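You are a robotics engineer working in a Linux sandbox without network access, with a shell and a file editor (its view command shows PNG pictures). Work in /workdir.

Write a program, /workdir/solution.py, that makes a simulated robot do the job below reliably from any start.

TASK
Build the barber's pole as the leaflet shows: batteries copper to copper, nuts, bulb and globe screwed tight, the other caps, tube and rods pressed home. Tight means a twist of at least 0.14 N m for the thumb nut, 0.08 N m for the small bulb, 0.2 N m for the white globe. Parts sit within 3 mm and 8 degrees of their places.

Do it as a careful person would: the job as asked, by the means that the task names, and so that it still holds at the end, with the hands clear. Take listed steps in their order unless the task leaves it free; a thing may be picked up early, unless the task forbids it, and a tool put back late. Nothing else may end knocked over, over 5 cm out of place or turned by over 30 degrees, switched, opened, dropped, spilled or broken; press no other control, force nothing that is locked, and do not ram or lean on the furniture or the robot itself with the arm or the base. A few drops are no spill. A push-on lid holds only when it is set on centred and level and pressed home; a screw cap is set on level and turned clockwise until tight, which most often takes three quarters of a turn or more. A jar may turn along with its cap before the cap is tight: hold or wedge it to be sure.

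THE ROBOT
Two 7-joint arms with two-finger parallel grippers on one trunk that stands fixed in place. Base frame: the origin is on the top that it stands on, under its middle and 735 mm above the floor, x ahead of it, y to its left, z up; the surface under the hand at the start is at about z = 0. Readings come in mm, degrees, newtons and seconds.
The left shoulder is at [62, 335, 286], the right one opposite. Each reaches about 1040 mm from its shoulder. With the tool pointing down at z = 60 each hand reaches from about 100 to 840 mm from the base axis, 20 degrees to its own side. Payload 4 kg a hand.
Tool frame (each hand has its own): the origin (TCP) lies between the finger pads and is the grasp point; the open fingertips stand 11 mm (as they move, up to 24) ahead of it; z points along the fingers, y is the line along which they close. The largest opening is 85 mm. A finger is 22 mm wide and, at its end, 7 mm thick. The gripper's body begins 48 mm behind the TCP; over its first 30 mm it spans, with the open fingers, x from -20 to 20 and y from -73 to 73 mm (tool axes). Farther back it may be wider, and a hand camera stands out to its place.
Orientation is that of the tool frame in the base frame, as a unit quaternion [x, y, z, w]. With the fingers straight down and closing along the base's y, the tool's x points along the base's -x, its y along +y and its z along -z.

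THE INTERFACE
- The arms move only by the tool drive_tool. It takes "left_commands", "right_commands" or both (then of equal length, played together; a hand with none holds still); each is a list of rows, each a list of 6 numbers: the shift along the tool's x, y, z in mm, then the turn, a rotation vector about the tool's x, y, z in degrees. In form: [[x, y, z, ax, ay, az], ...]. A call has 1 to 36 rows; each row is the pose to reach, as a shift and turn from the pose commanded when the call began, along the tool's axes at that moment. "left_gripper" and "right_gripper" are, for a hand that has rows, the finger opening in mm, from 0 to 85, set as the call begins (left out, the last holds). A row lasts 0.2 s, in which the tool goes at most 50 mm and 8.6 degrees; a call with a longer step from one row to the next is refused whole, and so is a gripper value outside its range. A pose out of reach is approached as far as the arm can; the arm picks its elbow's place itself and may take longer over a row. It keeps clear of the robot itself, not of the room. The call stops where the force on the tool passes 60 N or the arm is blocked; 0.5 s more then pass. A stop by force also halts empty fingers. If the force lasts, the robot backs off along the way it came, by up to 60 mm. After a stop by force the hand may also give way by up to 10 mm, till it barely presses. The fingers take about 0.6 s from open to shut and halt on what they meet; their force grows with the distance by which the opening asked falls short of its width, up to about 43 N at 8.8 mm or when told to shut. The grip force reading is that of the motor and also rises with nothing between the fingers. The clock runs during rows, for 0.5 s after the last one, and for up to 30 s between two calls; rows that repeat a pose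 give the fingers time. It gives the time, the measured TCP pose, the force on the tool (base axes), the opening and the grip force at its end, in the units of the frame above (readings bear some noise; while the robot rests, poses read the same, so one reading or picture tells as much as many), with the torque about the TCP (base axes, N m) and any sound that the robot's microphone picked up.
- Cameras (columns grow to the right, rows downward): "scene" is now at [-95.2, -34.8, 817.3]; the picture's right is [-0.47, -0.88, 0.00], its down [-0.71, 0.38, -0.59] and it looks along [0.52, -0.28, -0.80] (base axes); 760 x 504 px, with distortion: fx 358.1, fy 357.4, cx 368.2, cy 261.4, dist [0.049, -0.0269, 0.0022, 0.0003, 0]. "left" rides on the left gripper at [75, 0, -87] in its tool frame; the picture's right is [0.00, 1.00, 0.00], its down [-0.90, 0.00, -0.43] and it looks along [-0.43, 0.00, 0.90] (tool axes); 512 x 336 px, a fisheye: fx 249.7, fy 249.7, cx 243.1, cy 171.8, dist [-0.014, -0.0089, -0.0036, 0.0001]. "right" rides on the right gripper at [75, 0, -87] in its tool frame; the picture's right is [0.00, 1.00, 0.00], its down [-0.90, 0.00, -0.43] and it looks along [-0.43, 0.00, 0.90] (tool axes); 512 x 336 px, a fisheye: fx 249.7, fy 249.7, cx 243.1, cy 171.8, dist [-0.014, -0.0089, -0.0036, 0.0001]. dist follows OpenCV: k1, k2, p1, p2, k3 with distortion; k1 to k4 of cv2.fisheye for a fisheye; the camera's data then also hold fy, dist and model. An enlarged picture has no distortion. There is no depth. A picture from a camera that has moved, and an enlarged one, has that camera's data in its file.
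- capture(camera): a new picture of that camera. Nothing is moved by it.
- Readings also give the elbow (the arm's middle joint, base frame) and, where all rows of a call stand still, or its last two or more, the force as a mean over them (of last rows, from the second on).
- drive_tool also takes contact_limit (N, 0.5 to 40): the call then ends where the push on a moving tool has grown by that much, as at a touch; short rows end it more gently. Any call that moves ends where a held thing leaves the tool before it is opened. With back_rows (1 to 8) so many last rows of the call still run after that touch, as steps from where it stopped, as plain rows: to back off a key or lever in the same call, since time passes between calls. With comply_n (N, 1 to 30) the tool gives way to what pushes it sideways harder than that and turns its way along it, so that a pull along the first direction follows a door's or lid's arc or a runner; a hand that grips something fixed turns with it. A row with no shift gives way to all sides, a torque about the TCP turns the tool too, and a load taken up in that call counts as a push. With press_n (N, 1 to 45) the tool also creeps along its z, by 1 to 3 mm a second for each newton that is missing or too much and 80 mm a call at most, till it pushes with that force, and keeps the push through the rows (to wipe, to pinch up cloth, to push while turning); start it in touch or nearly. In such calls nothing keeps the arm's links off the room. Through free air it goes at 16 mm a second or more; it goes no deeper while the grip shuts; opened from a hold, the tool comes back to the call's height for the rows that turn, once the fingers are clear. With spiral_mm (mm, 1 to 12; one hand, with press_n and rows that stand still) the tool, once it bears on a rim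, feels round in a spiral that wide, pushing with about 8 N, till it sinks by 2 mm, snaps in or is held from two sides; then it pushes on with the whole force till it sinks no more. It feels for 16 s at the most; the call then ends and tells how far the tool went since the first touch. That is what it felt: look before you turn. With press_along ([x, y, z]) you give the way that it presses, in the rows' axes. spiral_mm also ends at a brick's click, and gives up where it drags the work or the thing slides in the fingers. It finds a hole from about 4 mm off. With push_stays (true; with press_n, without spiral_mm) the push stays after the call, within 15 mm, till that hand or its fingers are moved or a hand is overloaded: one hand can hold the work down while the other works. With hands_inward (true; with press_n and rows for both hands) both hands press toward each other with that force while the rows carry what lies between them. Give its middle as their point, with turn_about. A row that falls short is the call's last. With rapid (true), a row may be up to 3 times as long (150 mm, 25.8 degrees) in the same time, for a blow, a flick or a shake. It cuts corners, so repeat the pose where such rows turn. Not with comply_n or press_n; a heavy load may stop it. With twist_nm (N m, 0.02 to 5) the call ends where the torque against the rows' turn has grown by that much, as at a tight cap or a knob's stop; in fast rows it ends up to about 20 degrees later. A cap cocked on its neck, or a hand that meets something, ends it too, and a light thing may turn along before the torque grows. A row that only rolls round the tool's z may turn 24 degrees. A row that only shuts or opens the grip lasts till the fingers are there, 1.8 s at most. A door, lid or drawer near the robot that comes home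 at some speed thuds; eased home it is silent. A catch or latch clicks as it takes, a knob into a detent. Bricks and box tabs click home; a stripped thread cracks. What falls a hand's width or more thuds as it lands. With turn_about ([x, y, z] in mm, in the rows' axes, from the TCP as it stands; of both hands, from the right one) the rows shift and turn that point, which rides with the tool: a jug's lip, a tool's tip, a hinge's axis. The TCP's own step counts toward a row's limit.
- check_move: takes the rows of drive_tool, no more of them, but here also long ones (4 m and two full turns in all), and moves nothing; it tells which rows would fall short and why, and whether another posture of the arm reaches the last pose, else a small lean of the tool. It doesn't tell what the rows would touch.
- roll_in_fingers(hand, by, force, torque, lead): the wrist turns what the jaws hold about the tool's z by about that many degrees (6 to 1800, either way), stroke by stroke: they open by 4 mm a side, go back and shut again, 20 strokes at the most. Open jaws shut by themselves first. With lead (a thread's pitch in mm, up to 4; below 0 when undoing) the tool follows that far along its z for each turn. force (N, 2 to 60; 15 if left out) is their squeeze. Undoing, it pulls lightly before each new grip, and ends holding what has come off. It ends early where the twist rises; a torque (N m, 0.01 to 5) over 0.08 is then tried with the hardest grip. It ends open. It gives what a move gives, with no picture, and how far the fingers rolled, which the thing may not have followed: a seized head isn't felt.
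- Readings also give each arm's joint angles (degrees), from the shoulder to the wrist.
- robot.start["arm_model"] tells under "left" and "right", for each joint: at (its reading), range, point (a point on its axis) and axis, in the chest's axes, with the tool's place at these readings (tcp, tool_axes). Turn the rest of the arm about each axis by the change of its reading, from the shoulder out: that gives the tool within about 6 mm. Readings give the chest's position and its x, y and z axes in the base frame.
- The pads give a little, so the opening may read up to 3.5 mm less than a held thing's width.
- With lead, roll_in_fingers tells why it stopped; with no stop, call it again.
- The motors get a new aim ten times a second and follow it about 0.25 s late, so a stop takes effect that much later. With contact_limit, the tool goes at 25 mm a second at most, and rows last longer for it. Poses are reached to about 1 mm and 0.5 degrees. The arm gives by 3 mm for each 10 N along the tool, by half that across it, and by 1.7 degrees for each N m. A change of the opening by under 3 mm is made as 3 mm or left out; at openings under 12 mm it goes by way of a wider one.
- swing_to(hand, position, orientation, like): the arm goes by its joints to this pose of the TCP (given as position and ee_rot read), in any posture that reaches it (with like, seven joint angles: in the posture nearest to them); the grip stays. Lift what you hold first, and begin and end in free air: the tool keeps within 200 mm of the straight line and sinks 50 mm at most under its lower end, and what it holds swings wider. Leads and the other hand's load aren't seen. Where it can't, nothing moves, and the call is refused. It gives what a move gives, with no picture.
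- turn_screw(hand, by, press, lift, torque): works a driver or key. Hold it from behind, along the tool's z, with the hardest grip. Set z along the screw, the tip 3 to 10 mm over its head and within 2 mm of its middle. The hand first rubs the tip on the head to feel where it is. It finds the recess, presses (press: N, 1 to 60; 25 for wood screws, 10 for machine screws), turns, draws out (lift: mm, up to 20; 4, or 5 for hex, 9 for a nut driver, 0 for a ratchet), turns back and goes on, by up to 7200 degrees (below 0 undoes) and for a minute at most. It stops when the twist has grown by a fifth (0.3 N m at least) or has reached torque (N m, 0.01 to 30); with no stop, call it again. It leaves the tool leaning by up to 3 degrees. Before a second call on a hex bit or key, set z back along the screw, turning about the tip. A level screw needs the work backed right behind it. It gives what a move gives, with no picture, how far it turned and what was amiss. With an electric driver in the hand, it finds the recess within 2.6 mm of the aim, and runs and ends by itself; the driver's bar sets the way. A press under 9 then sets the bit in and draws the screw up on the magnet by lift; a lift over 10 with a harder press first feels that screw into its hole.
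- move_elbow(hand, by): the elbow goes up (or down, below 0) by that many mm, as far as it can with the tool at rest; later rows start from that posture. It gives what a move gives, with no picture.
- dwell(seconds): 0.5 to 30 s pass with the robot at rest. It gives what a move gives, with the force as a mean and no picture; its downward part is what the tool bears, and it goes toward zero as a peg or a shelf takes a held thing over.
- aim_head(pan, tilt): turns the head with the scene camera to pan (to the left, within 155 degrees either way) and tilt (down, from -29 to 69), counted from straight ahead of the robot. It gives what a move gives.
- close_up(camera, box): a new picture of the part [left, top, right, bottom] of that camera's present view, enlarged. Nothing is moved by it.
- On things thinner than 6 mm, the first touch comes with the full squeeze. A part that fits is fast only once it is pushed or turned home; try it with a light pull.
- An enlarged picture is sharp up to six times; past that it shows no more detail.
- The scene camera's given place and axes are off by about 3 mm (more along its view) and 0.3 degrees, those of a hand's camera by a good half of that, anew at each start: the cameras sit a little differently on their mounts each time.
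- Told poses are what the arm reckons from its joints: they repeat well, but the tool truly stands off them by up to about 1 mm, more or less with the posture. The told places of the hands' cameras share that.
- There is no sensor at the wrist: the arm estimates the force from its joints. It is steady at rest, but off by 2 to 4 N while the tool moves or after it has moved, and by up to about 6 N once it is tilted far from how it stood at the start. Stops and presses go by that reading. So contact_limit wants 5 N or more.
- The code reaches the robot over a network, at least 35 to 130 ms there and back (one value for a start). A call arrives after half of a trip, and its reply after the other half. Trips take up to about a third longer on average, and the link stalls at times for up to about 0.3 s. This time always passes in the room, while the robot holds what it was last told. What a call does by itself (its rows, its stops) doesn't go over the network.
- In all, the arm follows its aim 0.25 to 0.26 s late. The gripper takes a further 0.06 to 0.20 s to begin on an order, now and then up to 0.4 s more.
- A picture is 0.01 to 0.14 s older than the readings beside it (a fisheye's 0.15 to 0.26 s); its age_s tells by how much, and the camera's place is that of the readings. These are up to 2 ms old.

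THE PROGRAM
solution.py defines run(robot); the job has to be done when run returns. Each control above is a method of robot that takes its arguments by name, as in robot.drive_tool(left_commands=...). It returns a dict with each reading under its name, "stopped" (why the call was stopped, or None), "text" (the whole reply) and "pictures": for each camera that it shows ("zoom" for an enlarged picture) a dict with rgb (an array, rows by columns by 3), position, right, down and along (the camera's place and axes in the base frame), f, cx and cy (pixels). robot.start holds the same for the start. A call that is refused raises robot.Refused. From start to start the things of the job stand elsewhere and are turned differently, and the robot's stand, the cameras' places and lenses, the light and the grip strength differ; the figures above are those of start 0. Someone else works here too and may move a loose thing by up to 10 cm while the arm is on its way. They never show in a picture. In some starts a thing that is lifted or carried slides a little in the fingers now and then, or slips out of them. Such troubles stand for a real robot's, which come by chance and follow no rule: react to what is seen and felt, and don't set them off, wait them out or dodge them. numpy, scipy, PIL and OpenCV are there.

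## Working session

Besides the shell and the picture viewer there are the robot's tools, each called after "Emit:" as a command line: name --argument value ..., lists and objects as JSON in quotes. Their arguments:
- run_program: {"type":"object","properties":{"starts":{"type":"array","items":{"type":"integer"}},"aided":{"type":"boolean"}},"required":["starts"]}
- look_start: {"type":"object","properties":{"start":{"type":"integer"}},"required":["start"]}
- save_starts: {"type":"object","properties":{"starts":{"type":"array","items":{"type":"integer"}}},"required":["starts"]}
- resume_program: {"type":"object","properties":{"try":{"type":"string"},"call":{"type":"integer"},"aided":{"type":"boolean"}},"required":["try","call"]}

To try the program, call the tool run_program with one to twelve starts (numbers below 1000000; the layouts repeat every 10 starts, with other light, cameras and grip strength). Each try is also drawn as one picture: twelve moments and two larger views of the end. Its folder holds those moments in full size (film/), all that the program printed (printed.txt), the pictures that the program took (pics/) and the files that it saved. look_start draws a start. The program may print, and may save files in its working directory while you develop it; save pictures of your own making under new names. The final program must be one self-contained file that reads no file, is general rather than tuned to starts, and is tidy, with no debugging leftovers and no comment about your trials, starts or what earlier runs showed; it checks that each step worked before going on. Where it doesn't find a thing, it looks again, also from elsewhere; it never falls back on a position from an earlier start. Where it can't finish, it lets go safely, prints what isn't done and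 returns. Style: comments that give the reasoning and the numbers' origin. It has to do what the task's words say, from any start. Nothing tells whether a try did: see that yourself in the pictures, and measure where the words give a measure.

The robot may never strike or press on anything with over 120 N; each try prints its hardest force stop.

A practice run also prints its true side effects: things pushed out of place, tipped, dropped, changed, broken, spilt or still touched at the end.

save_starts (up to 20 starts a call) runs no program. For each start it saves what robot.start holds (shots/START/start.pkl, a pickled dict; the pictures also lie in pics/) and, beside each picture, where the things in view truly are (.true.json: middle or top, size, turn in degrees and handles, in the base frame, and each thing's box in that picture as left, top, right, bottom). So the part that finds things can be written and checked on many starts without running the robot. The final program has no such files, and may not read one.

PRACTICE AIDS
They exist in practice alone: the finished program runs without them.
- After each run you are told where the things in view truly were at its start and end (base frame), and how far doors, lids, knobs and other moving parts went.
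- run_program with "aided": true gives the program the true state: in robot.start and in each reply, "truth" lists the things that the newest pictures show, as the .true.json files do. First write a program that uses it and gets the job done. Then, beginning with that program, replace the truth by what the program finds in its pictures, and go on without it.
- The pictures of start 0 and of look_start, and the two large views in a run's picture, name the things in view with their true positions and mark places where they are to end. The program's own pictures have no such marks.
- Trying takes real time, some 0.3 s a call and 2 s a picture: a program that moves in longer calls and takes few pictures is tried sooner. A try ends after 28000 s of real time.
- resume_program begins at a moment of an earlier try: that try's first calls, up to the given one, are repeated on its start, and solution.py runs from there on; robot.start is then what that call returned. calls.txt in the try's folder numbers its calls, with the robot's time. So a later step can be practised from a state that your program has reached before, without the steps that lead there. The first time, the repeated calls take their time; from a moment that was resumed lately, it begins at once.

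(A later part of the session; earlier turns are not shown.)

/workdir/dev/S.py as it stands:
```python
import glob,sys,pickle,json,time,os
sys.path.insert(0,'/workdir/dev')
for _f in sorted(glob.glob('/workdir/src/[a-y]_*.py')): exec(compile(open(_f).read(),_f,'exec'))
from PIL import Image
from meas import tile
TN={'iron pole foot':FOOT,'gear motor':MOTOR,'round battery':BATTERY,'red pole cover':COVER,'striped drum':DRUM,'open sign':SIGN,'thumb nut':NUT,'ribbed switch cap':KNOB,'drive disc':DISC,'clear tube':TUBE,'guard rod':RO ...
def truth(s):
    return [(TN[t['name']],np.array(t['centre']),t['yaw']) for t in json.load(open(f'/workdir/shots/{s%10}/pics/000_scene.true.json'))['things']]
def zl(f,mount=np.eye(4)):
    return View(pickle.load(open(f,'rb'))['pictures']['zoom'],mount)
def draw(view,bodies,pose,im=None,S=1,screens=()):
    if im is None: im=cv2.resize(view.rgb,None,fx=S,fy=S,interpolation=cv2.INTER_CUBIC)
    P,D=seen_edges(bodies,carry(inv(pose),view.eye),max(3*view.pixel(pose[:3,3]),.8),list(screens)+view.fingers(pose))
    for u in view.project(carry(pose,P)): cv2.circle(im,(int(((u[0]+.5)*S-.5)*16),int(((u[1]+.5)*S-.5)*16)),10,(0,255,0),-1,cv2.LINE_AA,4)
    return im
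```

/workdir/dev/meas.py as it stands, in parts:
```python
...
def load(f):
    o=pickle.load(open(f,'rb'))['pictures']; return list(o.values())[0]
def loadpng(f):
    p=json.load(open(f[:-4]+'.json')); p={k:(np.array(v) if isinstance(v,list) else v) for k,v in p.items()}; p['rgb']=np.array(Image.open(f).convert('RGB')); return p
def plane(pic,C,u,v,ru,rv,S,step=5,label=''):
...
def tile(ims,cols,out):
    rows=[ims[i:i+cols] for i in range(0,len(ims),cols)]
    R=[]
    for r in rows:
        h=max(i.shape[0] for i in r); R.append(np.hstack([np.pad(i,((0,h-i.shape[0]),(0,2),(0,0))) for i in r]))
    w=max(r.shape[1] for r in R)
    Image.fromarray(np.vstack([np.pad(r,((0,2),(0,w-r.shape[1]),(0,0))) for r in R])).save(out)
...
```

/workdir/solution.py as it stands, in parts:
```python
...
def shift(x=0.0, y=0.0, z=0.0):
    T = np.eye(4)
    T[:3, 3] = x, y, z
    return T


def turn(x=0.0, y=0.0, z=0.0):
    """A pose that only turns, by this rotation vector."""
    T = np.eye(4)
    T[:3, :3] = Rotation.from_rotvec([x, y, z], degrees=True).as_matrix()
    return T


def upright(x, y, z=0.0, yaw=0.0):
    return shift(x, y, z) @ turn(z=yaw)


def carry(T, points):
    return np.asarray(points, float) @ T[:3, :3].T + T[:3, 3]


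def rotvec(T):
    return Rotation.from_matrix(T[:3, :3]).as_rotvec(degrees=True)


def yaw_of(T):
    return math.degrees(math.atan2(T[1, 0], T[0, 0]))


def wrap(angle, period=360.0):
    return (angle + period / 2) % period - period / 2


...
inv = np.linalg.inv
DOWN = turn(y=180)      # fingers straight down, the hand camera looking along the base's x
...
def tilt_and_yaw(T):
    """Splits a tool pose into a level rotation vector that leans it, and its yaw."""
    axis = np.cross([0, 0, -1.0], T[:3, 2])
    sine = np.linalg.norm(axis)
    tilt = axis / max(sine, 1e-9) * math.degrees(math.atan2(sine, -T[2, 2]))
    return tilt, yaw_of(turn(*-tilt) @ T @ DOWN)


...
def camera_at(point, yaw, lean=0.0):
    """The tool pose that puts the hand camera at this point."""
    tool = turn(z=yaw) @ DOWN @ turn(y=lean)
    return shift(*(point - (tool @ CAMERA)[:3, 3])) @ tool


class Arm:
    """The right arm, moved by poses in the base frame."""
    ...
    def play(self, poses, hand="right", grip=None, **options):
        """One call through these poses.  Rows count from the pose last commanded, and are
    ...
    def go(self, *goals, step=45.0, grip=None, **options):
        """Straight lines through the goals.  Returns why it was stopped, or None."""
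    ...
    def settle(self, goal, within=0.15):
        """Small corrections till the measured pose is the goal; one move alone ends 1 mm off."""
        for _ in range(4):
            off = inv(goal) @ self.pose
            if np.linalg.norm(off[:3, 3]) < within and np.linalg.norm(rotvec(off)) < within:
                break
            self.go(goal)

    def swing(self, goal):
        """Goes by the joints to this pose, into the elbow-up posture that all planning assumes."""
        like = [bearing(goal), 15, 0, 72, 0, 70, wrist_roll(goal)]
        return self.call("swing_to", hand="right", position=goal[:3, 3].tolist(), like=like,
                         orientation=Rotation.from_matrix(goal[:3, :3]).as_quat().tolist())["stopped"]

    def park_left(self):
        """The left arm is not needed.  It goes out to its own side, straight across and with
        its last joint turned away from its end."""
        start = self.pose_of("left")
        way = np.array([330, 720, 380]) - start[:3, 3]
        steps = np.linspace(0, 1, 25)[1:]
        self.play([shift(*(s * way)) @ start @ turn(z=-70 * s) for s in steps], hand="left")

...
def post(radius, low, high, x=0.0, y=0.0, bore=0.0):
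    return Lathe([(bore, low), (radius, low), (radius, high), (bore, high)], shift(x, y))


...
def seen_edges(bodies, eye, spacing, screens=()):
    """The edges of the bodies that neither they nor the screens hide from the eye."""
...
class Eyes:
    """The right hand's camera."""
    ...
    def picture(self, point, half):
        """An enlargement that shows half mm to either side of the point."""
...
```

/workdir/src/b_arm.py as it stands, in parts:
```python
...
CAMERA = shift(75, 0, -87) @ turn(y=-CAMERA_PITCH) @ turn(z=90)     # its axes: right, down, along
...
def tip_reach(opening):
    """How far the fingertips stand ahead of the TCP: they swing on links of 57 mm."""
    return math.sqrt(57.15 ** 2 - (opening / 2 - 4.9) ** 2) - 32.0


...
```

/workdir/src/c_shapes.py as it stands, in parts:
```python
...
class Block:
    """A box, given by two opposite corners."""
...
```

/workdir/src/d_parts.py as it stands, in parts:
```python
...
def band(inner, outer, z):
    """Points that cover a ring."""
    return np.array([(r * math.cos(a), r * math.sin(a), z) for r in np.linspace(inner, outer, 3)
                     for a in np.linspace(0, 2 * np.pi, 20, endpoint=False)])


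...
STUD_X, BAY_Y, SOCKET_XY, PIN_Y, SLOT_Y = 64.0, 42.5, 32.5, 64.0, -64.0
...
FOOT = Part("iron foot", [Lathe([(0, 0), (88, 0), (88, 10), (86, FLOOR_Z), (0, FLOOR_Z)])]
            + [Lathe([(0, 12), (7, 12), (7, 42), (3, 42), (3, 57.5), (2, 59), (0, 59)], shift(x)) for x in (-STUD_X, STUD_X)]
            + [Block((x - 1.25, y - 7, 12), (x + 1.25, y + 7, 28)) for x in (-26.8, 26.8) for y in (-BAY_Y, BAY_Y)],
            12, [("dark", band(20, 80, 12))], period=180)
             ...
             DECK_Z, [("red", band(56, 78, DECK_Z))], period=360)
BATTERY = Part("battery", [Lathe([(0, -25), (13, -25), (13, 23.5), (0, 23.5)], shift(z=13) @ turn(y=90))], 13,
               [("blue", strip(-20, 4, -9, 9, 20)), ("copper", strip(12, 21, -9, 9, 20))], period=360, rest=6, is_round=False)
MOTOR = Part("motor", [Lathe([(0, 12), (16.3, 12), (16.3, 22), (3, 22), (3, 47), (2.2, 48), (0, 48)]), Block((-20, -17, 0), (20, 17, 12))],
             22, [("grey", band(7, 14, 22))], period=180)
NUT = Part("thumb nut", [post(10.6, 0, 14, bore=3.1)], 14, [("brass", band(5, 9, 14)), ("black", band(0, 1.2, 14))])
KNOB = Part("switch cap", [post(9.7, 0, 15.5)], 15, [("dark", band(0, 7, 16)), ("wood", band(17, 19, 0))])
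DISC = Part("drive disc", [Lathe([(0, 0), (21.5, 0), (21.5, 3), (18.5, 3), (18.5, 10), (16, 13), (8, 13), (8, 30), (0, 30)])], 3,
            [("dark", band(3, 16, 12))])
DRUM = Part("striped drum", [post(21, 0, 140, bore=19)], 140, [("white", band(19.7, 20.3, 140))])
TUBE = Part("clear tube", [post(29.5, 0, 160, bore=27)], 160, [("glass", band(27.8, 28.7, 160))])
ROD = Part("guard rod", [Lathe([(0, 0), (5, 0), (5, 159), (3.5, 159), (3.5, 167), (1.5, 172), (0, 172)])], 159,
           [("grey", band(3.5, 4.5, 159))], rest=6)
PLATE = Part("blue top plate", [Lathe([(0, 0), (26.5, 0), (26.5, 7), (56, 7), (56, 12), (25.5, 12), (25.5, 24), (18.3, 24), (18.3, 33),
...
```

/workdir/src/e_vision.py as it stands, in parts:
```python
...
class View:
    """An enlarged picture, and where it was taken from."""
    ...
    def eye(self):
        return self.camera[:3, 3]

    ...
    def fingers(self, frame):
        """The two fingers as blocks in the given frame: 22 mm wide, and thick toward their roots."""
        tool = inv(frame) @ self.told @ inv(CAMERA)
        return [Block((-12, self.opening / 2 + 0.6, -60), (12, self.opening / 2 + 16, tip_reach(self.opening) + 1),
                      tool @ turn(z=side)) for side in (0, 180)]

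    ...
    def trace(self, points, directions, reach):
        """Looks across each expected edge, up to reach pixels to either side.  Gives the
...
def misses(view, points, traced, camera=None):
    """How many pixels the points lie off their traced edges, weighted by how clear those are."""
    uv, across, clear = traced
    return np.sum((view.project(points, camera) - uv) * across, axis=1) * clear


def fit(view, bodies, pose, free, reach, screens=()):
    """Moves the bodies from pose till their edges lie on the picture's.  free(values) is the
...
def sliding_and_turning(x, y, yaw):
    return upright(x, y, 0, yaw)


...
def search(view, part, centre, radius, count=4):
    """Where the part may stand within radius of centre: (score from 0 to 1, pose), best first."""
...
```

View /workdir/pics/a.png

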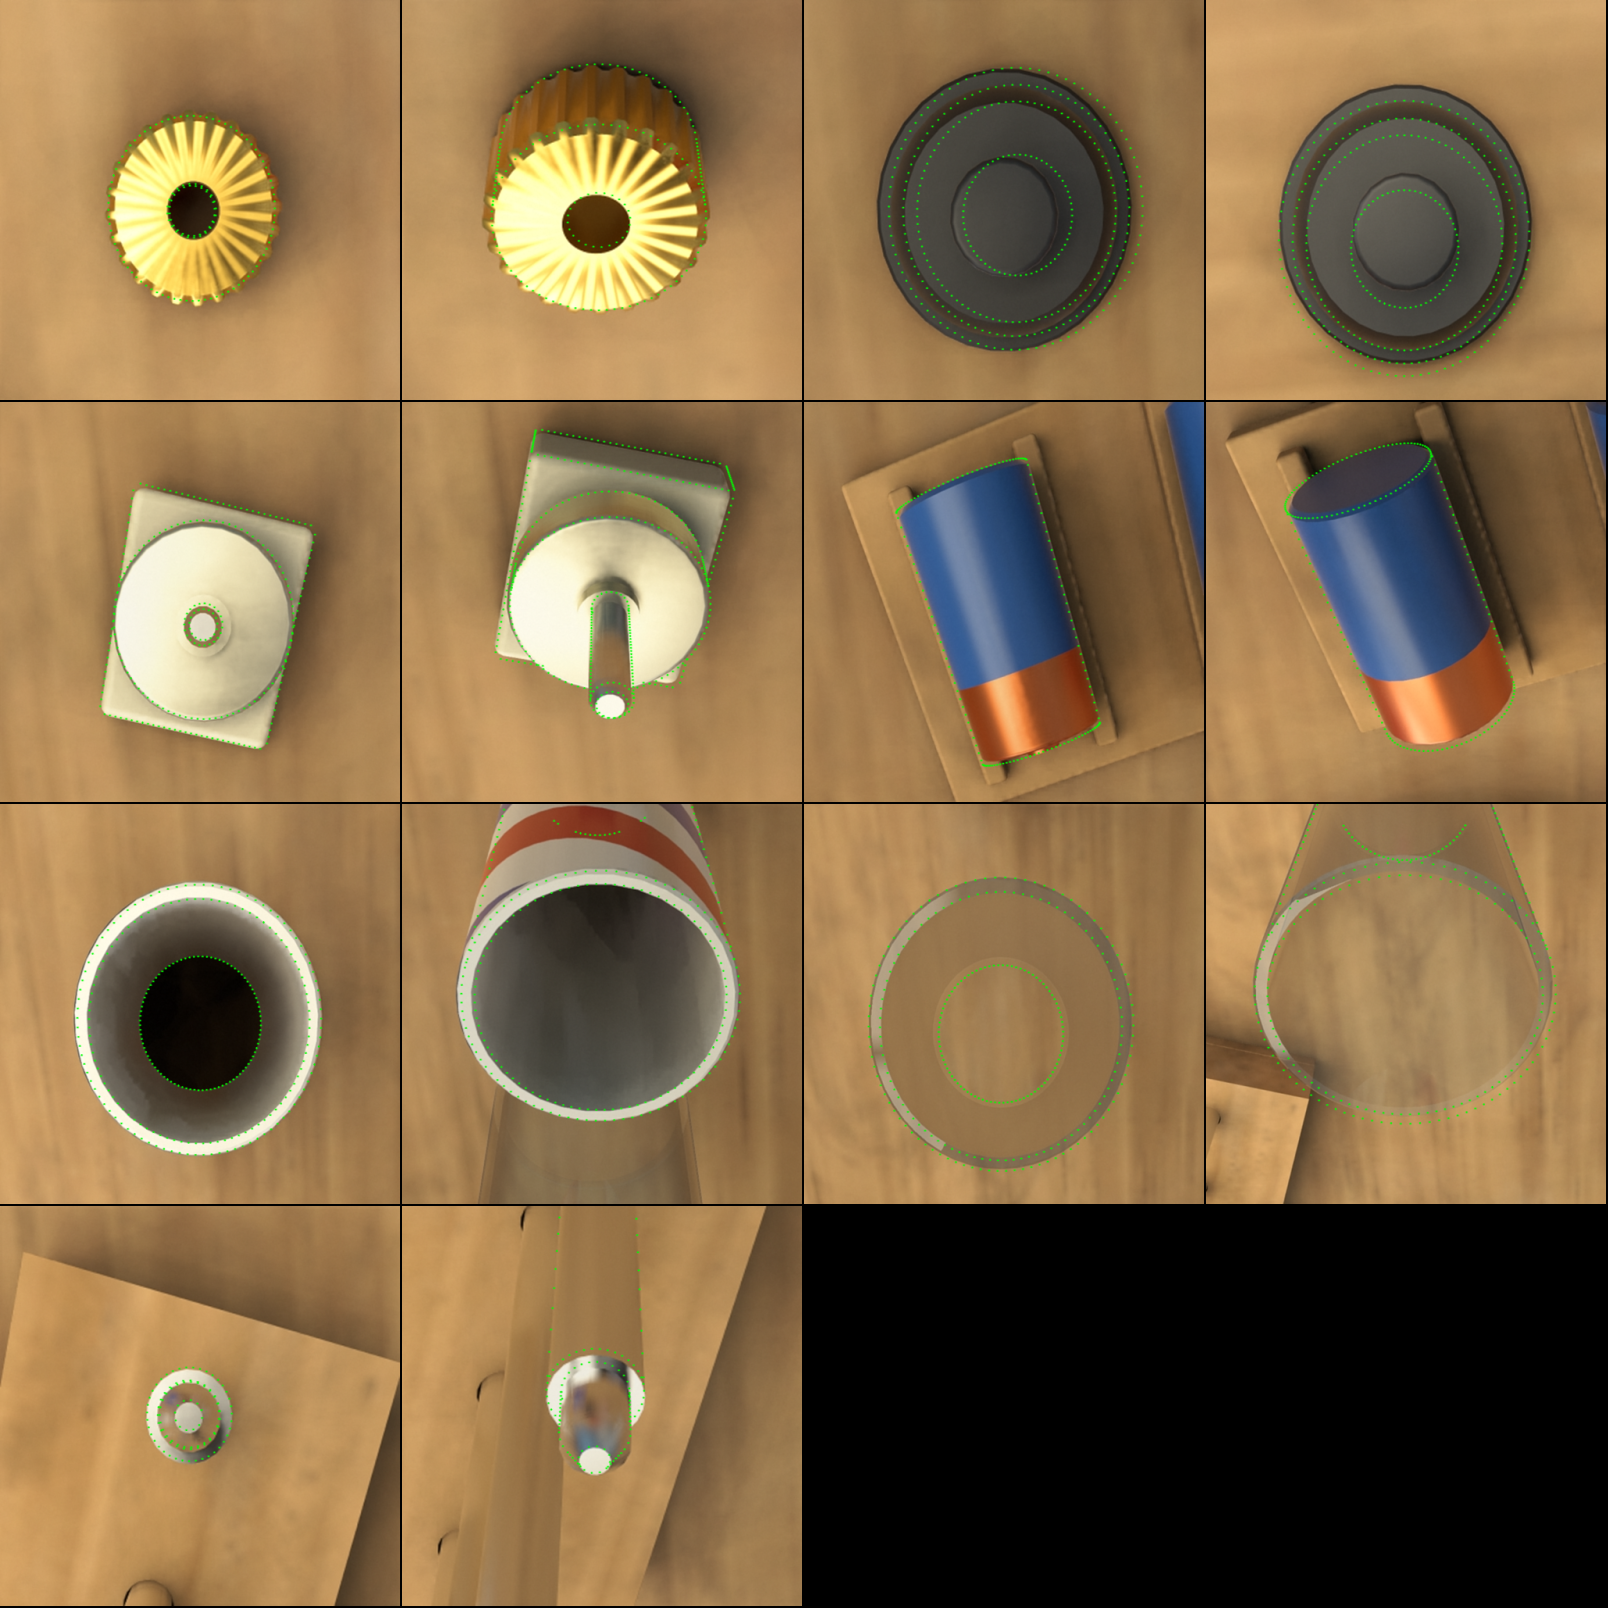

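```bash
cd /workdir; python - <<'E'
p='src/d_parts.py'; s=open(p).read()
s=s.replace("(21.5, 3), (18.5, 3), (18.5, 10), (16, 13), (8, 13), (8, 30), (0, 30)])], 3,","(21.5, 2), (18.6, 2), (18.6, 8), (16.6, 10), (8, 10), (8, 29), (7.3, 30), (0, 30)])], 2,")
s=s.replace("post(10.6, 0, 14, bore=3.1)","post(10.5, 0, 14, bore=3.4)")
s=s.replace("post(21, 0, 140, bore=19)","post(21.2, 0, 140, bore=19)")
s=s.replace("post(29.5, 0, 160, bore=27)","post(29.4, 0, 160, bore=26.7)")
s=s.replace("(5, 159), (3.5, 159), (3.5, 167), (1.5, 172), (0, 172)])], 159,","(5, 160), (3.5, 160), (3.5, 169), (1.5, 172), (0, 172)])], 160,").replace("band(3.5, 4.5, 159)","band(3.5, 4.5, 160)")
s=s.replace("(16.3, 12), (16.3, 22), (3, 22), (3, 47), (2.2, 48)","(16.3, 12), (16.3, 22), (3, 22), (3, 47), (2, 48)")
s=s.replace("(13, 23.5), (0, 23.5)","(13, 23), (0, 23)")
open(p,'w').write(s)
E
cat >> src/e_vision.py <<'E'


def moving(x, y, z, ax, ay, az):
    return shift(x, y, z) @ turn(ax, ay, az)


def fit_mount(views, bodies, pose):
    """Where the camera truly sits on the hand, and where the bodies stand, from views all round."""
    mount = np.eye(4)
    for reach in np.geomspace(5, 0.8, 6):
        traces = []
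        for view in views:
            view.camera = view.told @ mount
            pixel = view.pixel(pose[:3, 3])
            points, directions = seen_edges(bodies, carry(inv(pose), view.eye), 3 * pixel, view.fingers(pose))
            span = max(reach / pixel, 2)
            traces.append((view, points, view.trace(carry(pose, points), directions @ pose[:3, :3].T, span), span))

        def residuals(values):
            placed, fixed = pose @ sliding_and_turning(*values[6:]), mount @ moving(*values[:6])
            return np.concatenate([misses(view, carry(placed, points), traced, view.told @ fixed) / (0.25 * span)
                                   for view, points, traced, span in traces] + [0.3 * values])

        values = least_squares(residuals, np.zeros(9), loss="soft_l1", max_nfev=8).x
        mount, pose = mount @ moving(*values[:6]), pose @ sliding_and_turning(*values[6:])
    return mount, pose
E
cat > dev/mk.sh <<'E'
#!/bin/bash
# mk.sh experiment.py  -> solution.py
cd /workdir; cat src/[a-y]_*.py dev/xlib.py $1 > solution.py; python -m py_compile solution.py && wc -l solution.py
E
chmod +x dev/mk.sh
cat > dev/xlib.py <<'E'


import pickle
def st(a, label=''):
    n=a.now; T=a.pose
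    print(label,'t%.0f'%n['clock'],T[:3,3].round(2),'yaw %.1f'%tilt_and_yaw(T)[1],'F',n['right_contact_force'],'M',n['right_ft_torque'],'w',n['right_grip_width'],n['right_gripper_force'],n['stopped'] or '', [n[k] for k in n if 'sound' in k or 'heard' in k] or '')
def txt(a): print('   TEXT',a.now['text'])
def look(a,e,part,c,yaw,dist=190,radius=25):
    P=np.array([c[0],c[1],part.level])
    a.go(camera_at(P+[0,0,dist],yaw))
    v=e.picture(P,part.radius+radius)
    s,T=search(v,part,c,radius)[0]
    print('look',part.name,round(s,2),T[:3,3].round(2),round(yaw_of(T),2))
    return T,v
def up(a,z): a.go(shift(z=z-a.pose[2,3])@a.pose)
E
mkdir -p x; cat > x/e1.py <<'E'
def run(robot):
    a = Arm(robot); e = Eyes(a)
    a.park_left()
    up(a,400)
    a.swing(camera_at(np.array([560,-335,500.]), 180, 20))
    views=[]
    for yaw,d in ((60,320),(150,200),(240,320),(330,200)):
        a.go(camera_at(np.array([446,-245,25+d]), yaw) if d>300 else upright(446,-245,d,yaw)@DOWN); views.append(e.picture(np.array([446,-245,25.]),95))
    F=search(views[0],FOOT,(446,-245),20)[0][1]
    e.mount,F=fit_mount(views,FOOT.bodies,F)
    print('MOUNT',e.mount.round(6).tolist(),'F',F.round(6).tolist(), e.mount[:3,3],rotvec(e.mount))
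    up(a,260)
    B,v=look(a,e,BATTERY,(681,-531),200,radius=15)
    yaw=yaw_of(B)
    # tilt from a side view
    a.go(upright(B[0,3],B[1,3],90,yaw+90)@DOWN); v2=e.picture(B[:3,3]+[0,0,13],40)
    T,s=fit(v2,BATTERY.bodies,B@shift(z=0),lambda x,y,z,p,w: shift(x,y,z+13)@turn(0,p,w)@shift(z=-13),2.5); print('side',s,carry(T,[0,0,13]),rotvec(inv(B)@T))
    G=B@shift(z=13+17)@DOWN
    a.go(shift(z=40)@G,grip=38); a.settle(shift(z=40)@G)
    a.go(G,step=10,contact_limit=8); a.settle(G); st(a,'at grasp')
    a.fingers(0); st(a,'shut'); txt(a)
    held=inv(a.pose)@B
    e.picture(carry(B,[0,0,13]),40)
    a.go(shift(z=90)@a.pose); st(a,'lifted')
    v=e.picture(carry(a.pose@held,[0,0,13]),40)
    T,s=fit(v,BATTERY.bodies,a.pose@held,lambda x,y,z,p,w: shift(x,y,z+13)@turn(0,p,w)@shift(z=-13),2.5); print('in hand',s,carry(inv(a.pose)@T,[0,0,13]),carry(held,[0,0,13]),rotvec(inv(a.pose@held)@T))
    goal=F@shift(0,BAY_Y,12)
    if abs(wrap(yaw_of(goal)-yaw))>90: goal=F@turn(z=180)@shift(0,BAY_Y,12)
    G=goal@inv(held)
    a.go(shift(z=90)@G); a.go(shift(z=25)@G); a.settle(shift(z=25)@G); st(a,'hover'); print('goal',G[:3,3])
    e.picture(carry(goal,[0,0,20]),60)
    for k in range(3):
        a.go(shift(z=-2)@G,step=2,contact_limit=6); st(a,'down')
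        if a.now['stopped']: break
    txt(a)
    e.picture(carry(goal,[0,0,20]),60)
    a.play([a.pose]*8,press_n=15); st(a,'press'); txt(a)
    a.play([a.pose]*8,press_n=26); st(a,'press'); txt(a)
    e.picture(carry(goal,[0,0,20]),60)
    a.fingers(36); st(a,'open')
    up(a,150); e.picture(carry(goal,[0,0,20]),60)
    # outline
    up(a,300)
    robot.aim_head(pan=-28,tilt=40)
    for yaw,w in ((240,85),(150,85),(150,52),(150,22)):
        a.go(upright(520,-260,330,yaw)@DOWN,grip=w); a.fingers(w)
        r=robot.close_up(camera='scene',box=[270,130,490,350]); print('tool',a.pose.round(4).tolist())
E
dev/mk.sh x/e1.py
```

```text
704 solution.py
```

Emit:
run_program --starts '[0]'

```text
start 0: the program ran to its end; ended at 91 s after 59 calls; force stops 0; side effects: none; picture: runs/009_start0/film.png
truly, at the start (base frame, mm): iron pole foot middle [446.0, -245.0, 30.0], turned 137.0 degrees; gear motor middle [654.0, -217.0, 24.0], turned 118.0 degrees; round battery middle [654.0, -576.0, 19.0], turned 149.0 degrees; round battery middle [681.0, -531.0, 19.0], turned 149.0 degrees; red pole cover middle [573.0, -418.0, 23.0], turned 144.0 degrees; striped drum middle [285.0, -300.0, 70.0], turned 158.0 degrees; open sign middle [224.0, 88.0, 25.0], turned 123.0 degrees; thumb nut middle [642.0, -294.0, 7.0], turned 116.0 degrees; thumb nut middle [694.0, -329.0, 7.0], turned 99.0 degrees; ribbed switch cap middle [288.0, 153.0, 8.0], turned 136.0 degrees; drive disc middle [753.0, -405.0, 15.0], turned 135.0 degrees; clear tube middle [218.0, -218.0, 80.0], turned 130.0 degrees; guard rod middle [196.0, -62.0, 92.0], turned 116.0 degrees; guard rod middle [178.0, -26.0, 92.0], turned 116.0 degrees; guard rod middle [161.0, 10.0,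 92.0], turned 116.0 degrees; guard rod middle [144.0, 46.0, 92.0], turned 116.0 degrees
truly, at the end (base frame, mm): iron pole foot middle [446.0, -245.0, 30.0], turned 137.0 degrees; gear motor middle [654.0, -217.0, 24.0], turned 118.0 degrees; round battery middle [655.0, -575.0, 19.0], turned 149.0 degrees; round battery middle [418.0, -275.0, 25.0], turned 137.0 degrees; red pole cover middle [573.0, -418.0, 23.0], turned 144.0 degrees; striped drum middle [285.0, -300.0, 70.0], turned 158.0 degrees; open sign middle [224.0, 88.0, 25.0], turned 123.0 degrees; thumb nut middle [642.0, -294.0, 7.0], turned 116.0 degrees; thumb nut middle [694.0, -329.0, 7.0], turned 99.0 degrees; ribbed switch cap middle [288.0, 153.0, 8.0], turned 136.0 degrees; drive disc middle [753.0, -405.0, 15.0], turned 135.0 degrees; clear tube middle [218.0, -218.0, 80.0], turned 130.0 degrees; guard rod middle [196.0, -62.0, 92.0], turned 116.0 degrees; guard rod middle [178.0, -26.0, 92.0], turned 116.0 degrees; guard rod middle [161.0, 10.0, 92.0], turned 116.0 degrees; guard rod middle [144.0, 46.0, 92.0], turned 116.0 degrees
T clock: 70.3
left_position: [330.7, 719.6, 379.7]
left_ee_rot: [-0.573, 0.82, 0.0, -0.001]
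left_contact_force: [1.5, -2.9, 0.3]
left_mean force: [1.6, -2.78, 0.15]
left_ft_torque: [0.29, 0.23, -0.01]
left_grip_width: 85.0
left_gripper_force: 0.0
left_joint angles: [-54.6, 22.5, 1.1, 64.9, -0.4, 92.7, 165.8]
left_elbow: [148.9, 463.8, 674.9]
right_position: [418.1, -276.8, 41.9]
right_ee_rot: [0.93, -0.367, -0.001, -0.002]
right_contact_force: [-2.8, -2.3, 13.9]
right_mean force: [-2.78, -2.23, 13.76]
right_ft_torque: [0.47, 0.13, 0.02]
right_grip_width: 25.9
right_gripper_force: 42.5
right_joint angles: [7.6, 33.4, -0.6, 122.1, 0.2, 24.6, -51.3]
right_elbow: [290.0, -304.9, 637.0]
right joints allow a turn about the tool's z of: [190.0, -300.0]
chest position: [0.2, -0.1, 285.8]
chest axes: [[1.0, 0.0, 0.0002], [0.0, 1.0, -0.0001], [-0.0002, 0.0001, 1.0]]
head pan, tilt: [-28.2, 53.6]
press t72 [ 418.4 -276.9   41.5] yaw 136.9 F [-4.0, -3.6, 25.0] M [0.49, 0.2, 0.0] w 25.5 42.3  
   TEXT clock: 72.4
left_position: [330.6, 719.6, 379.6]
left_ee_rot: [-0.573, 0.82, 0.0, -0.001]
left_contact_force: [1.7, -2.8, 0.3]
left_mean force: [1.6, -2.79, 0.15]
left_ft_torque: [0.28, 0.25, -0.02]
left_grip_width: 85.0
left_gripper_force: 0.1
left_joint angles: [-54.6, 22.5, 1.1, 64.9, -0.4, 92.7, 165.8]
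left_elbow: [148.9, 463.8, 674.9]
right_position: [418.4, -276.9, 41.5]
right_ee_rot: [0.93, -0.367, 0.0, -0.003]
right_contact_force: [-4.0, -3.6, 25.0]
right_mean force: [-4.79, -2.8, 24.29]
right_ft_torque: [0.49, 0.2, 0.0]
right_grip_width: 25.5
right_gripper_force: 42.3
right_joint angles: [7.7, 33.4, -0.5, 122.2, 0.1, 24.2, -51.3]
right_elbow: [289.9, -304.0, 637.1]
right joints allow a turn about the tool's z of: [190.0, -300.0]
chest position: [0.1, 0.0, 285.8]
chest axes: [[1.0, 0.0, 0.0004], [0.0, 1.0, -0.0002], [-0.0004, 0.0002, 1.0]]
head pan, tilt: [-28.2, 53.6]
open t74 [ 418.  -276.8   42.1] yaw 136.9 F [0.8, -0.4, 1.7] M [0.05, 0.0, 0.23] w 36.4 0.1  
tool [[0.5, 0.866, -0.0042, 520.6], [0.866, -0.5, -0.0047, -259.7], [-0.0062, -0.0013, -1.0, 329.2], [0.0, 0.0, 0.0, 1.0]]
tool [[0.8668, -0.4986, 0.001, 520.0], [-0.4986, -0.8668, 0.0039, -259.5], [-0.001, -0.0039, -1.0, 329.5], [0.0, 0.0, 0.0, 1.0]]
tool [[0.8668, -0.4986, 0.001, 519.3], [-0.4986, -0.8668, 0.0039, -260.4], [-0.001, -0.0039, -1.0, 330.7], [0.0, 0.0, 0.0, 1.0]]
tool [[0.8668, -0.4986, -0.003, 519.9], [-0.4986, -0.8668, -0.0033, -259.5], [-0.0009, 0.0044, -1.0, 329.6], [0.0, 0.0, 0.0, 1.0]]
```

```bash
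cd /workdir; grep -v '^left_\|^right_\|^chest\|^head\|^right joints' runs/009_start0/printed.txt | cut -c1-420 | head -40; cat dev/mont.py; ls runs/009_start0/pics | grep png | tr '\n' ' '
```

```text
MOUNT [[0.999994, 4.7e-05, 0.003341, 0.61692], [-5.7e-05, 0.999996, 0.002929, -1.944306], [-0.003341, -0.002929, 0.99999, 0.398875], [0.0, 0.0, 0.0, 1.0]] F [[-0.727805, -0.685784, 0.0, 446.944054], [0.685784, -0.727805, 0.0, -245.61921], [0.0, 0.0, 1.0, 0.0], [0.0, 0.0, 0.0, 1.0]] [ 0.61692023 -1.94430639  0.39887452] [-0.16781257  0.19143242 -0.00299806]
look battery 0.53 [ 681.35 -532.01    6.  ] 149.29
side 0.8790385004074929 [ 680.98226548 -533.03479946   17.08102688] [-6.24765538e-04 -1.45372307e+00 -6.11249302e-01]
at grasp t53 [ 681.3 -532.4   36.1] yaw 149.3 F [0.5, -1.1, -1.5] M [0.24, 0.11, -0.02] w 38.5 0.0  
shut t54 [ 681.5 -532.1   36.3] yaw 149.3 F [0.8, 0.5, -0.8] M [0.14, 0.16, 0.07] w 25.9 43.2  
   TEXT clock: 54.4
lifted t56 [ 681.  -531.5  126.3] yaw 149.3 F [0.6, -0.3, -0.4] M [0.1, 0.21, 0.13] w 25.9 43.0  
in hand 0.902337344674266 [-0.17179535 -0.96502947 19.07882572] [-0.13559171  0.02095202 17.30037337] [-0.00334868  1.26013137  0.77253569]
hover t64 [ 418.4 -277.    67.7] yaw 136.6 F [1.0, 0.9, 0.1] M [-0.02, 0.12, 0.15] w 25.9 43.2  
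goal [ 417.92559639 -276.67553781   42.3       ]
down t68 [ 417.8 -276.7   42.1] yaw 137.1 F [0.2, -1.6, -0.7] M [0.46, 0.07, 0.07] w 25.9 42.9 stopped in row 16 (right hand): the force on the tool changed by as much as was asked; the commanded pose now lies on the row's line, as far along as the tool got 
   TEXT clock: 68.0
stopped in row 16 (right hand): the force on the tool changed by as much as was asked; the commanded pose now lies on the row's line, as far along as the tool got
press t70 [ 418.1 -276.8   41.9] yaw 136.9 F [-2.8, -2.3, 13.9] M [0.47, 0.13, 0.02] w 25.9 42.5  
   TEXT clock: 70.3
press t72 [ 418.4 -276.9   41.5] yaw 136.9 F [-4.0, -3.6, 25.0] M [0.49, 0.2, 0.0] w 25.5 42.3  
   TEXT clock: 72.4
open t74 [ 418.  -276.8   42.1] yaw 136.9 F [0.8, -0.4, 1.7] M [0.05, 0.0, 0.23] w 36.4 0.1  
tool [[0.5, 0.866, -0.0042, 520.6], [0.866, -0.5, -0.0047, -259.7], [-0.0062, -0.0013, -1.0, 329.2], [0.0, 0.0, 0.0, 1.0]]
tool [[0.8668, -0.4986, 0.001, 520.0], [-0.4986, -0.8668, 0.0039, -259.5], [-0.001, -0.0039, -1.0, 329.5], [0.0, 0.0, 0.0, 1.0]]
tool [[0.8668, -0.4986, 0.001, 519.3], [-0.4986, -0.8668, 0.0039, -260.4], [-0.001, -0.0039, -1.0, 330.7], [0.0, 0.0, 0.0, 1.0]]
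tool [[0.8668, -0.4986, -0.003, 519.9], [-0.4986, -0.8668, -0.0033, -259.5], [-0.0009, 0.0044, -1.0, 329.6], [0.0, 0.0, 0.0, 1.0]]
import sys
from PIL import Image, ImageDraw
out=sys.argv[1]; cols=int(sys.argv[2]); fs=sys.argv[3:]
S=512
if fs[0].isdigit(): S=int(fs[0]); fs=fs[1:]
ims=[Image.open(f).convert('RGB') for f in fs]
ims=[im.resize((int(im.width*S/max(im.size)),int(im.height*S/max(im.size))),Image.LANCZOS) if max(im.size)!=S else im for im in ims]
w=max(i.width for i in ims); h=max(i.height for i in ims)
W=Image.new('RGB',(cols*w,((len(fs)+cols-1)//cols)*h))
for i,(f,im) in enumerate(zip(fs,ims)):
    ImageDraw.Draw(im).text((3,3),f.split('/')[-1],fill=(255,255,0)); W.paste(im,((i%cols)*w,(i//cols)*h))
W.save(out)
000_left.png 000_right.png 000_scene.png 007_zoom.png 010_zoom.png 012_zoom.png 015_zoom.png 019_zoom.png 021_zoom.png 036_zoom.png 038_zoom.png 046_zoom.png 049_zoom.png 052_zoom.png 056_zoom.png 062_zoom.png 065_zoom.png 069_zoom.png 072_zoom.png 
```

```bash
cd /workdir/runs/009_start0/pics; python ../../../dev/mont.py /workdir/pics/a.png 4 450 019_zoom.png 021_zoom.png 036_zoom.png 038_zoom.png 046_zoom.png 049_zoom.png 052_zoom.png 056_zoom.png 062_zoom.png 065_zoom.png 069_zoom.png 072_zoom.png; cut -c1-60 ../calls.txt | tr '\n' ';'
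```

```text
1 6.1 s drive_tool;2 7.5 s drive_tool;3 16.0 s swing_to;4 20.1 s drive_tool;5 20.2 s close_up;6 23.6 s drive_tool;7 23.7 s close_up;8 27.1 s drive_tool;9 27.2 s close_up;10 30.6 s drive_tool;11 30.6 s close_up;12 32.8 s drive_tool;13 37.2 s drive_tool;14 37.2 s close_up;15 39.6 s drive_tool;16 39.6 s close_up;17 43.1 s drive_tool;18 44.0 s drive_tool;19 45.0 s drive_tool;20 46.0 s drive_tool;21 47.0 s drive_tool;22 49.3 s drive_tool;23 50.3 s drive_tool;24 51.3 s drive_tool;25 52.2 s drive_tool;26 53.2 s drive_tool;27 54.4 s drive_tool;28 54.5 s close_up;29 55.9 s drive_tool;30 55.9 s close_up;31 58.8 s drive_tool;32 60.1 s drive_tool;33 61.1 s drive_tool;34 62.1 s drive_tool;35 63.0 s drive_tool;36 64.0 s drive_tool;37 64.1 s close_up;38 68.0 s drive_tool;39 68.1 s close_up;40 70.3 s drive_tool;41 72.4 s drive_tool;42 72.5 s close_up;43 74.3 s drive_tool;44 75.9 s drive_tool;45 76.0 s close_up;46 77.8 s drive_tool;47 79.0 s aim_head;48 82.6 s drive_tool;49 83.4 s drive_tool;50 83.4 s close_up;51 86.8 s drive_tool;52 87.6 s drive_tool;53 87.7 s close_up;54 88.7 s drive_tool;55 89.4 s drive_tool;56 89.5 s close_up;57 90.5 s drive_tool;58 91.2 s drive_tool;59 91.3 s close_up;
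```

View /workdir/pics/a.png

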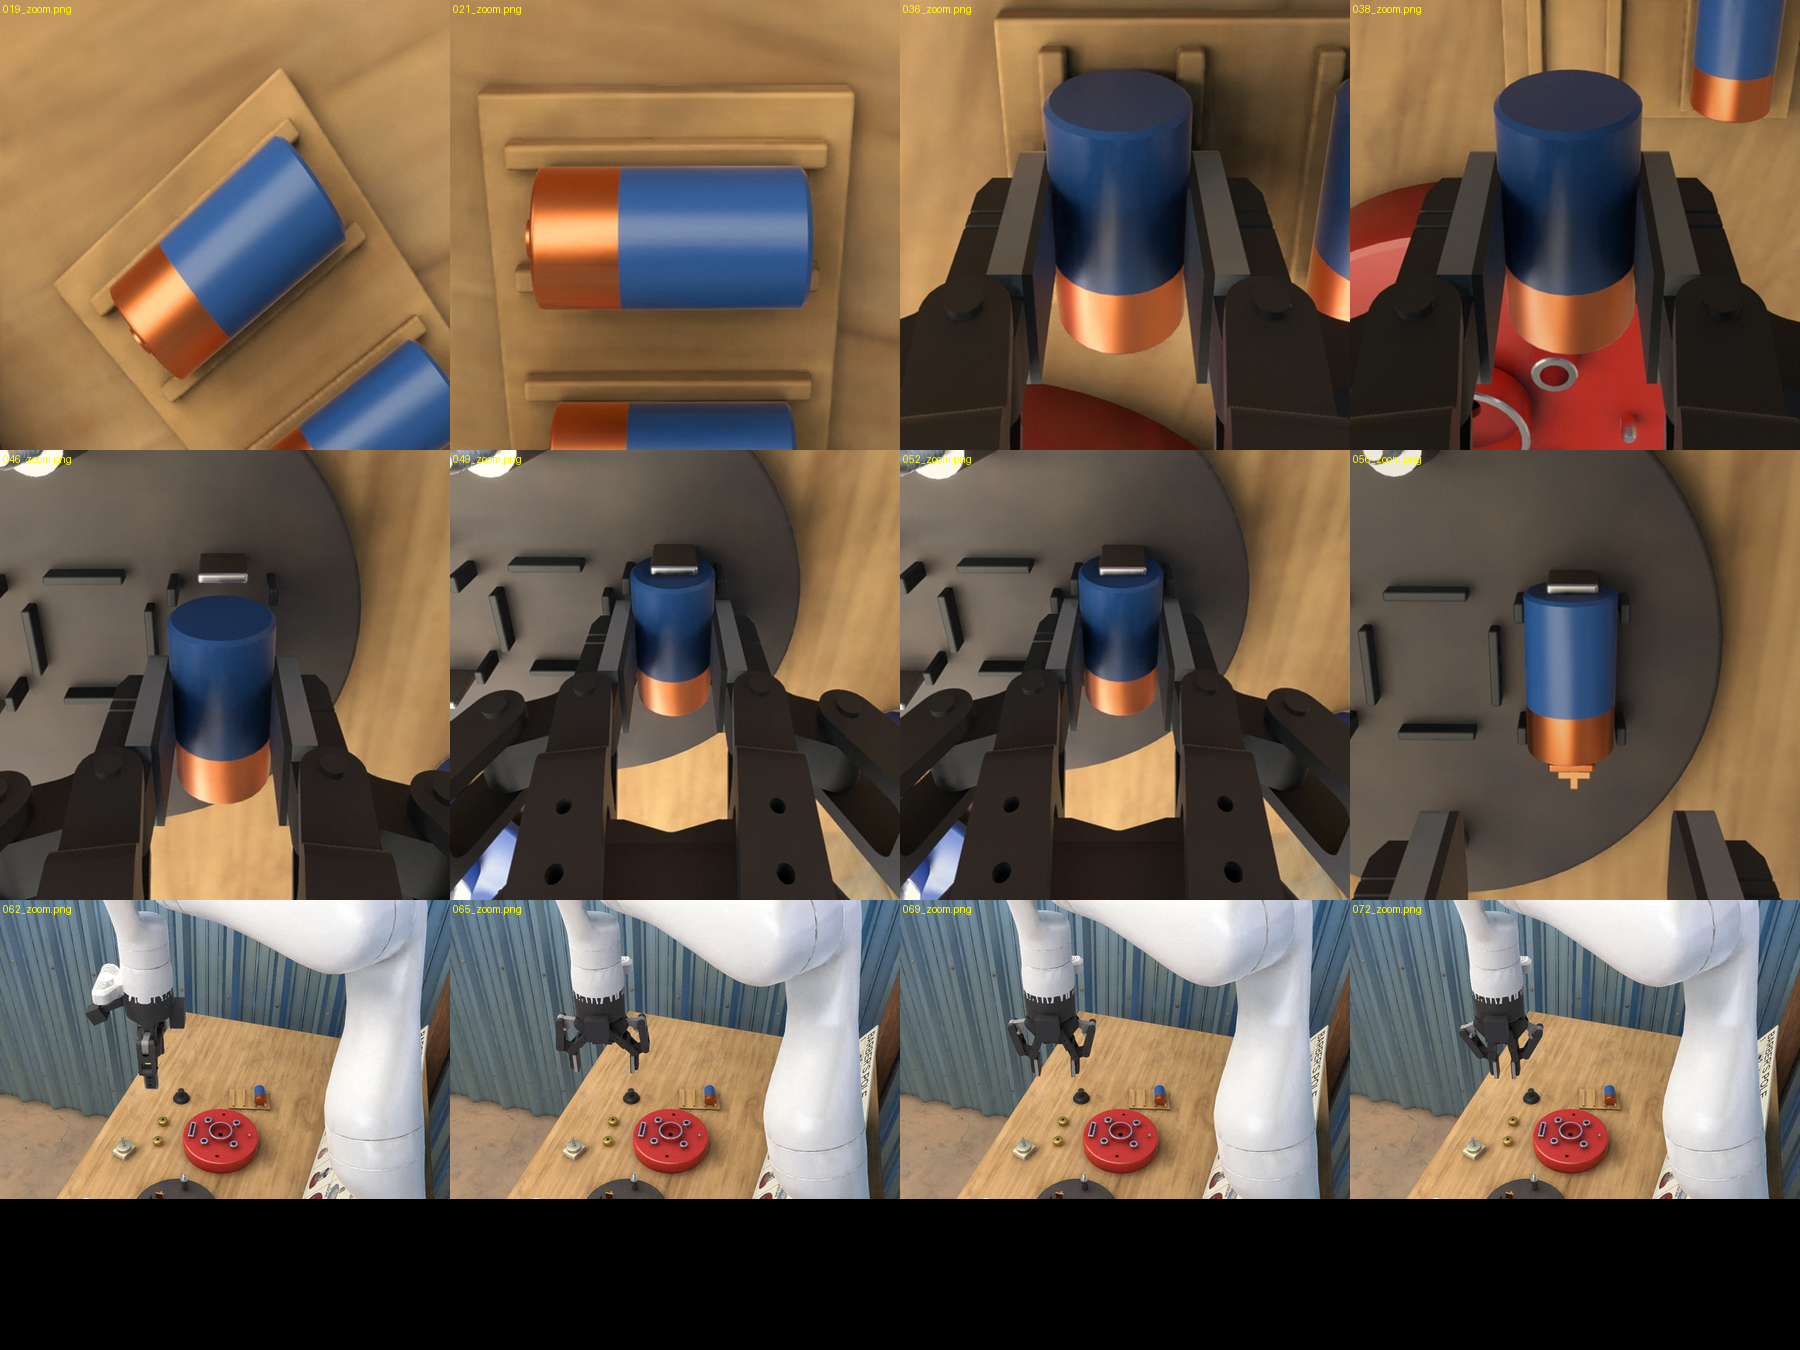

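```bash
cd /workdir/dev; cat > t7.py <<'E'
from S import *
from meas import loadpng, plane
M0=pickle.load(open('M0.pkl','rb'))[0]
M1=moving(0.617,-1.944,0.399,-0.168,0.191,-0.003)
ims=[]
for M in (M0,M1):
  for n,w in (('036',25.9),('038',25.9),('046',25.9)):
    v=View(loadpng(f'/workdir/runs/009_start0/pics/{n}_zoom.png'),M,w); v.fingers=lambda f:[]
    tool=v.told@inv(CAMERA); tip=tip_reach(w)
    pads=[Block((-11,s*w/2+min(0,s*7),tip-37.5),(11,s*w/2+max(0,s*7),tip)) for s in (1,-1)]
    T,s=fit(v,pads,tool,moving,2)
    T2,s2=fit(v,pads,tool,lambda x,y,z:shift(x,y,z),2)
    print(n,(inv(tool)@T)[:3,3].round(2),rotvec(inv(tool)@T).round(2),round(s,2),(inv(tool)@T2)[:3,3].round(2),round(s2,2))
    if M is M0 and n!='046': ims.append(draw(v,pads,T2))
tools=[np.array(eval(l[5:])) for l in open('/workdir/runs/009_start0/printed.txt') if l.startswith('tool')]
for n,T,ax in zip(('062','065','072'),[tools[0],tools[1],tools[3]],(0,1,1)):
    p=loadpng(f'/workdir/runs/009_start0/pics/{n}_zoom.png')
    ims.append(plane(p,T[:3,3],T[:3,ax],-T[:3,2],(-110,110),(-40,230),2.2,step=10))
tile([ims[2],ims[3],ims[4],ims[0],ims[1]],3,'/workdir/pics/a.png')
E
python t7.py
```

```text
036 [-3.97 -0.1   3.86] [ 0.08 -1.1   0.18] 0.64 [-3.84 -0.07  4.21] 0.61
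038 [-4.02 -0.11  3.78] [ 0.16 -1.43  0.19] 0.65 [-3.88 -0.08  4.26] 0.61
046 [-3.98 -0.07  3.75] [-0.21 -1.31  0.04] 0.6 [-3.85 -0.09  4.23] 0.59
036 [-0.41  0.51  0.25] [ 0.78 -3.61  0.24] 0.54 [-3.4  -0.14  4.2 ] 0.63
038 [-0.21  0.57  0.09] [ 0.49 -3.42  0.32] 0.57 [-3.27 -0.13  3.28] 0.59
046 [-0.27  0.54 -0.11] [ 0.47 -3.99  0.38] 0.52 [-3.35 -0.14  3.6 ] 0.56
```

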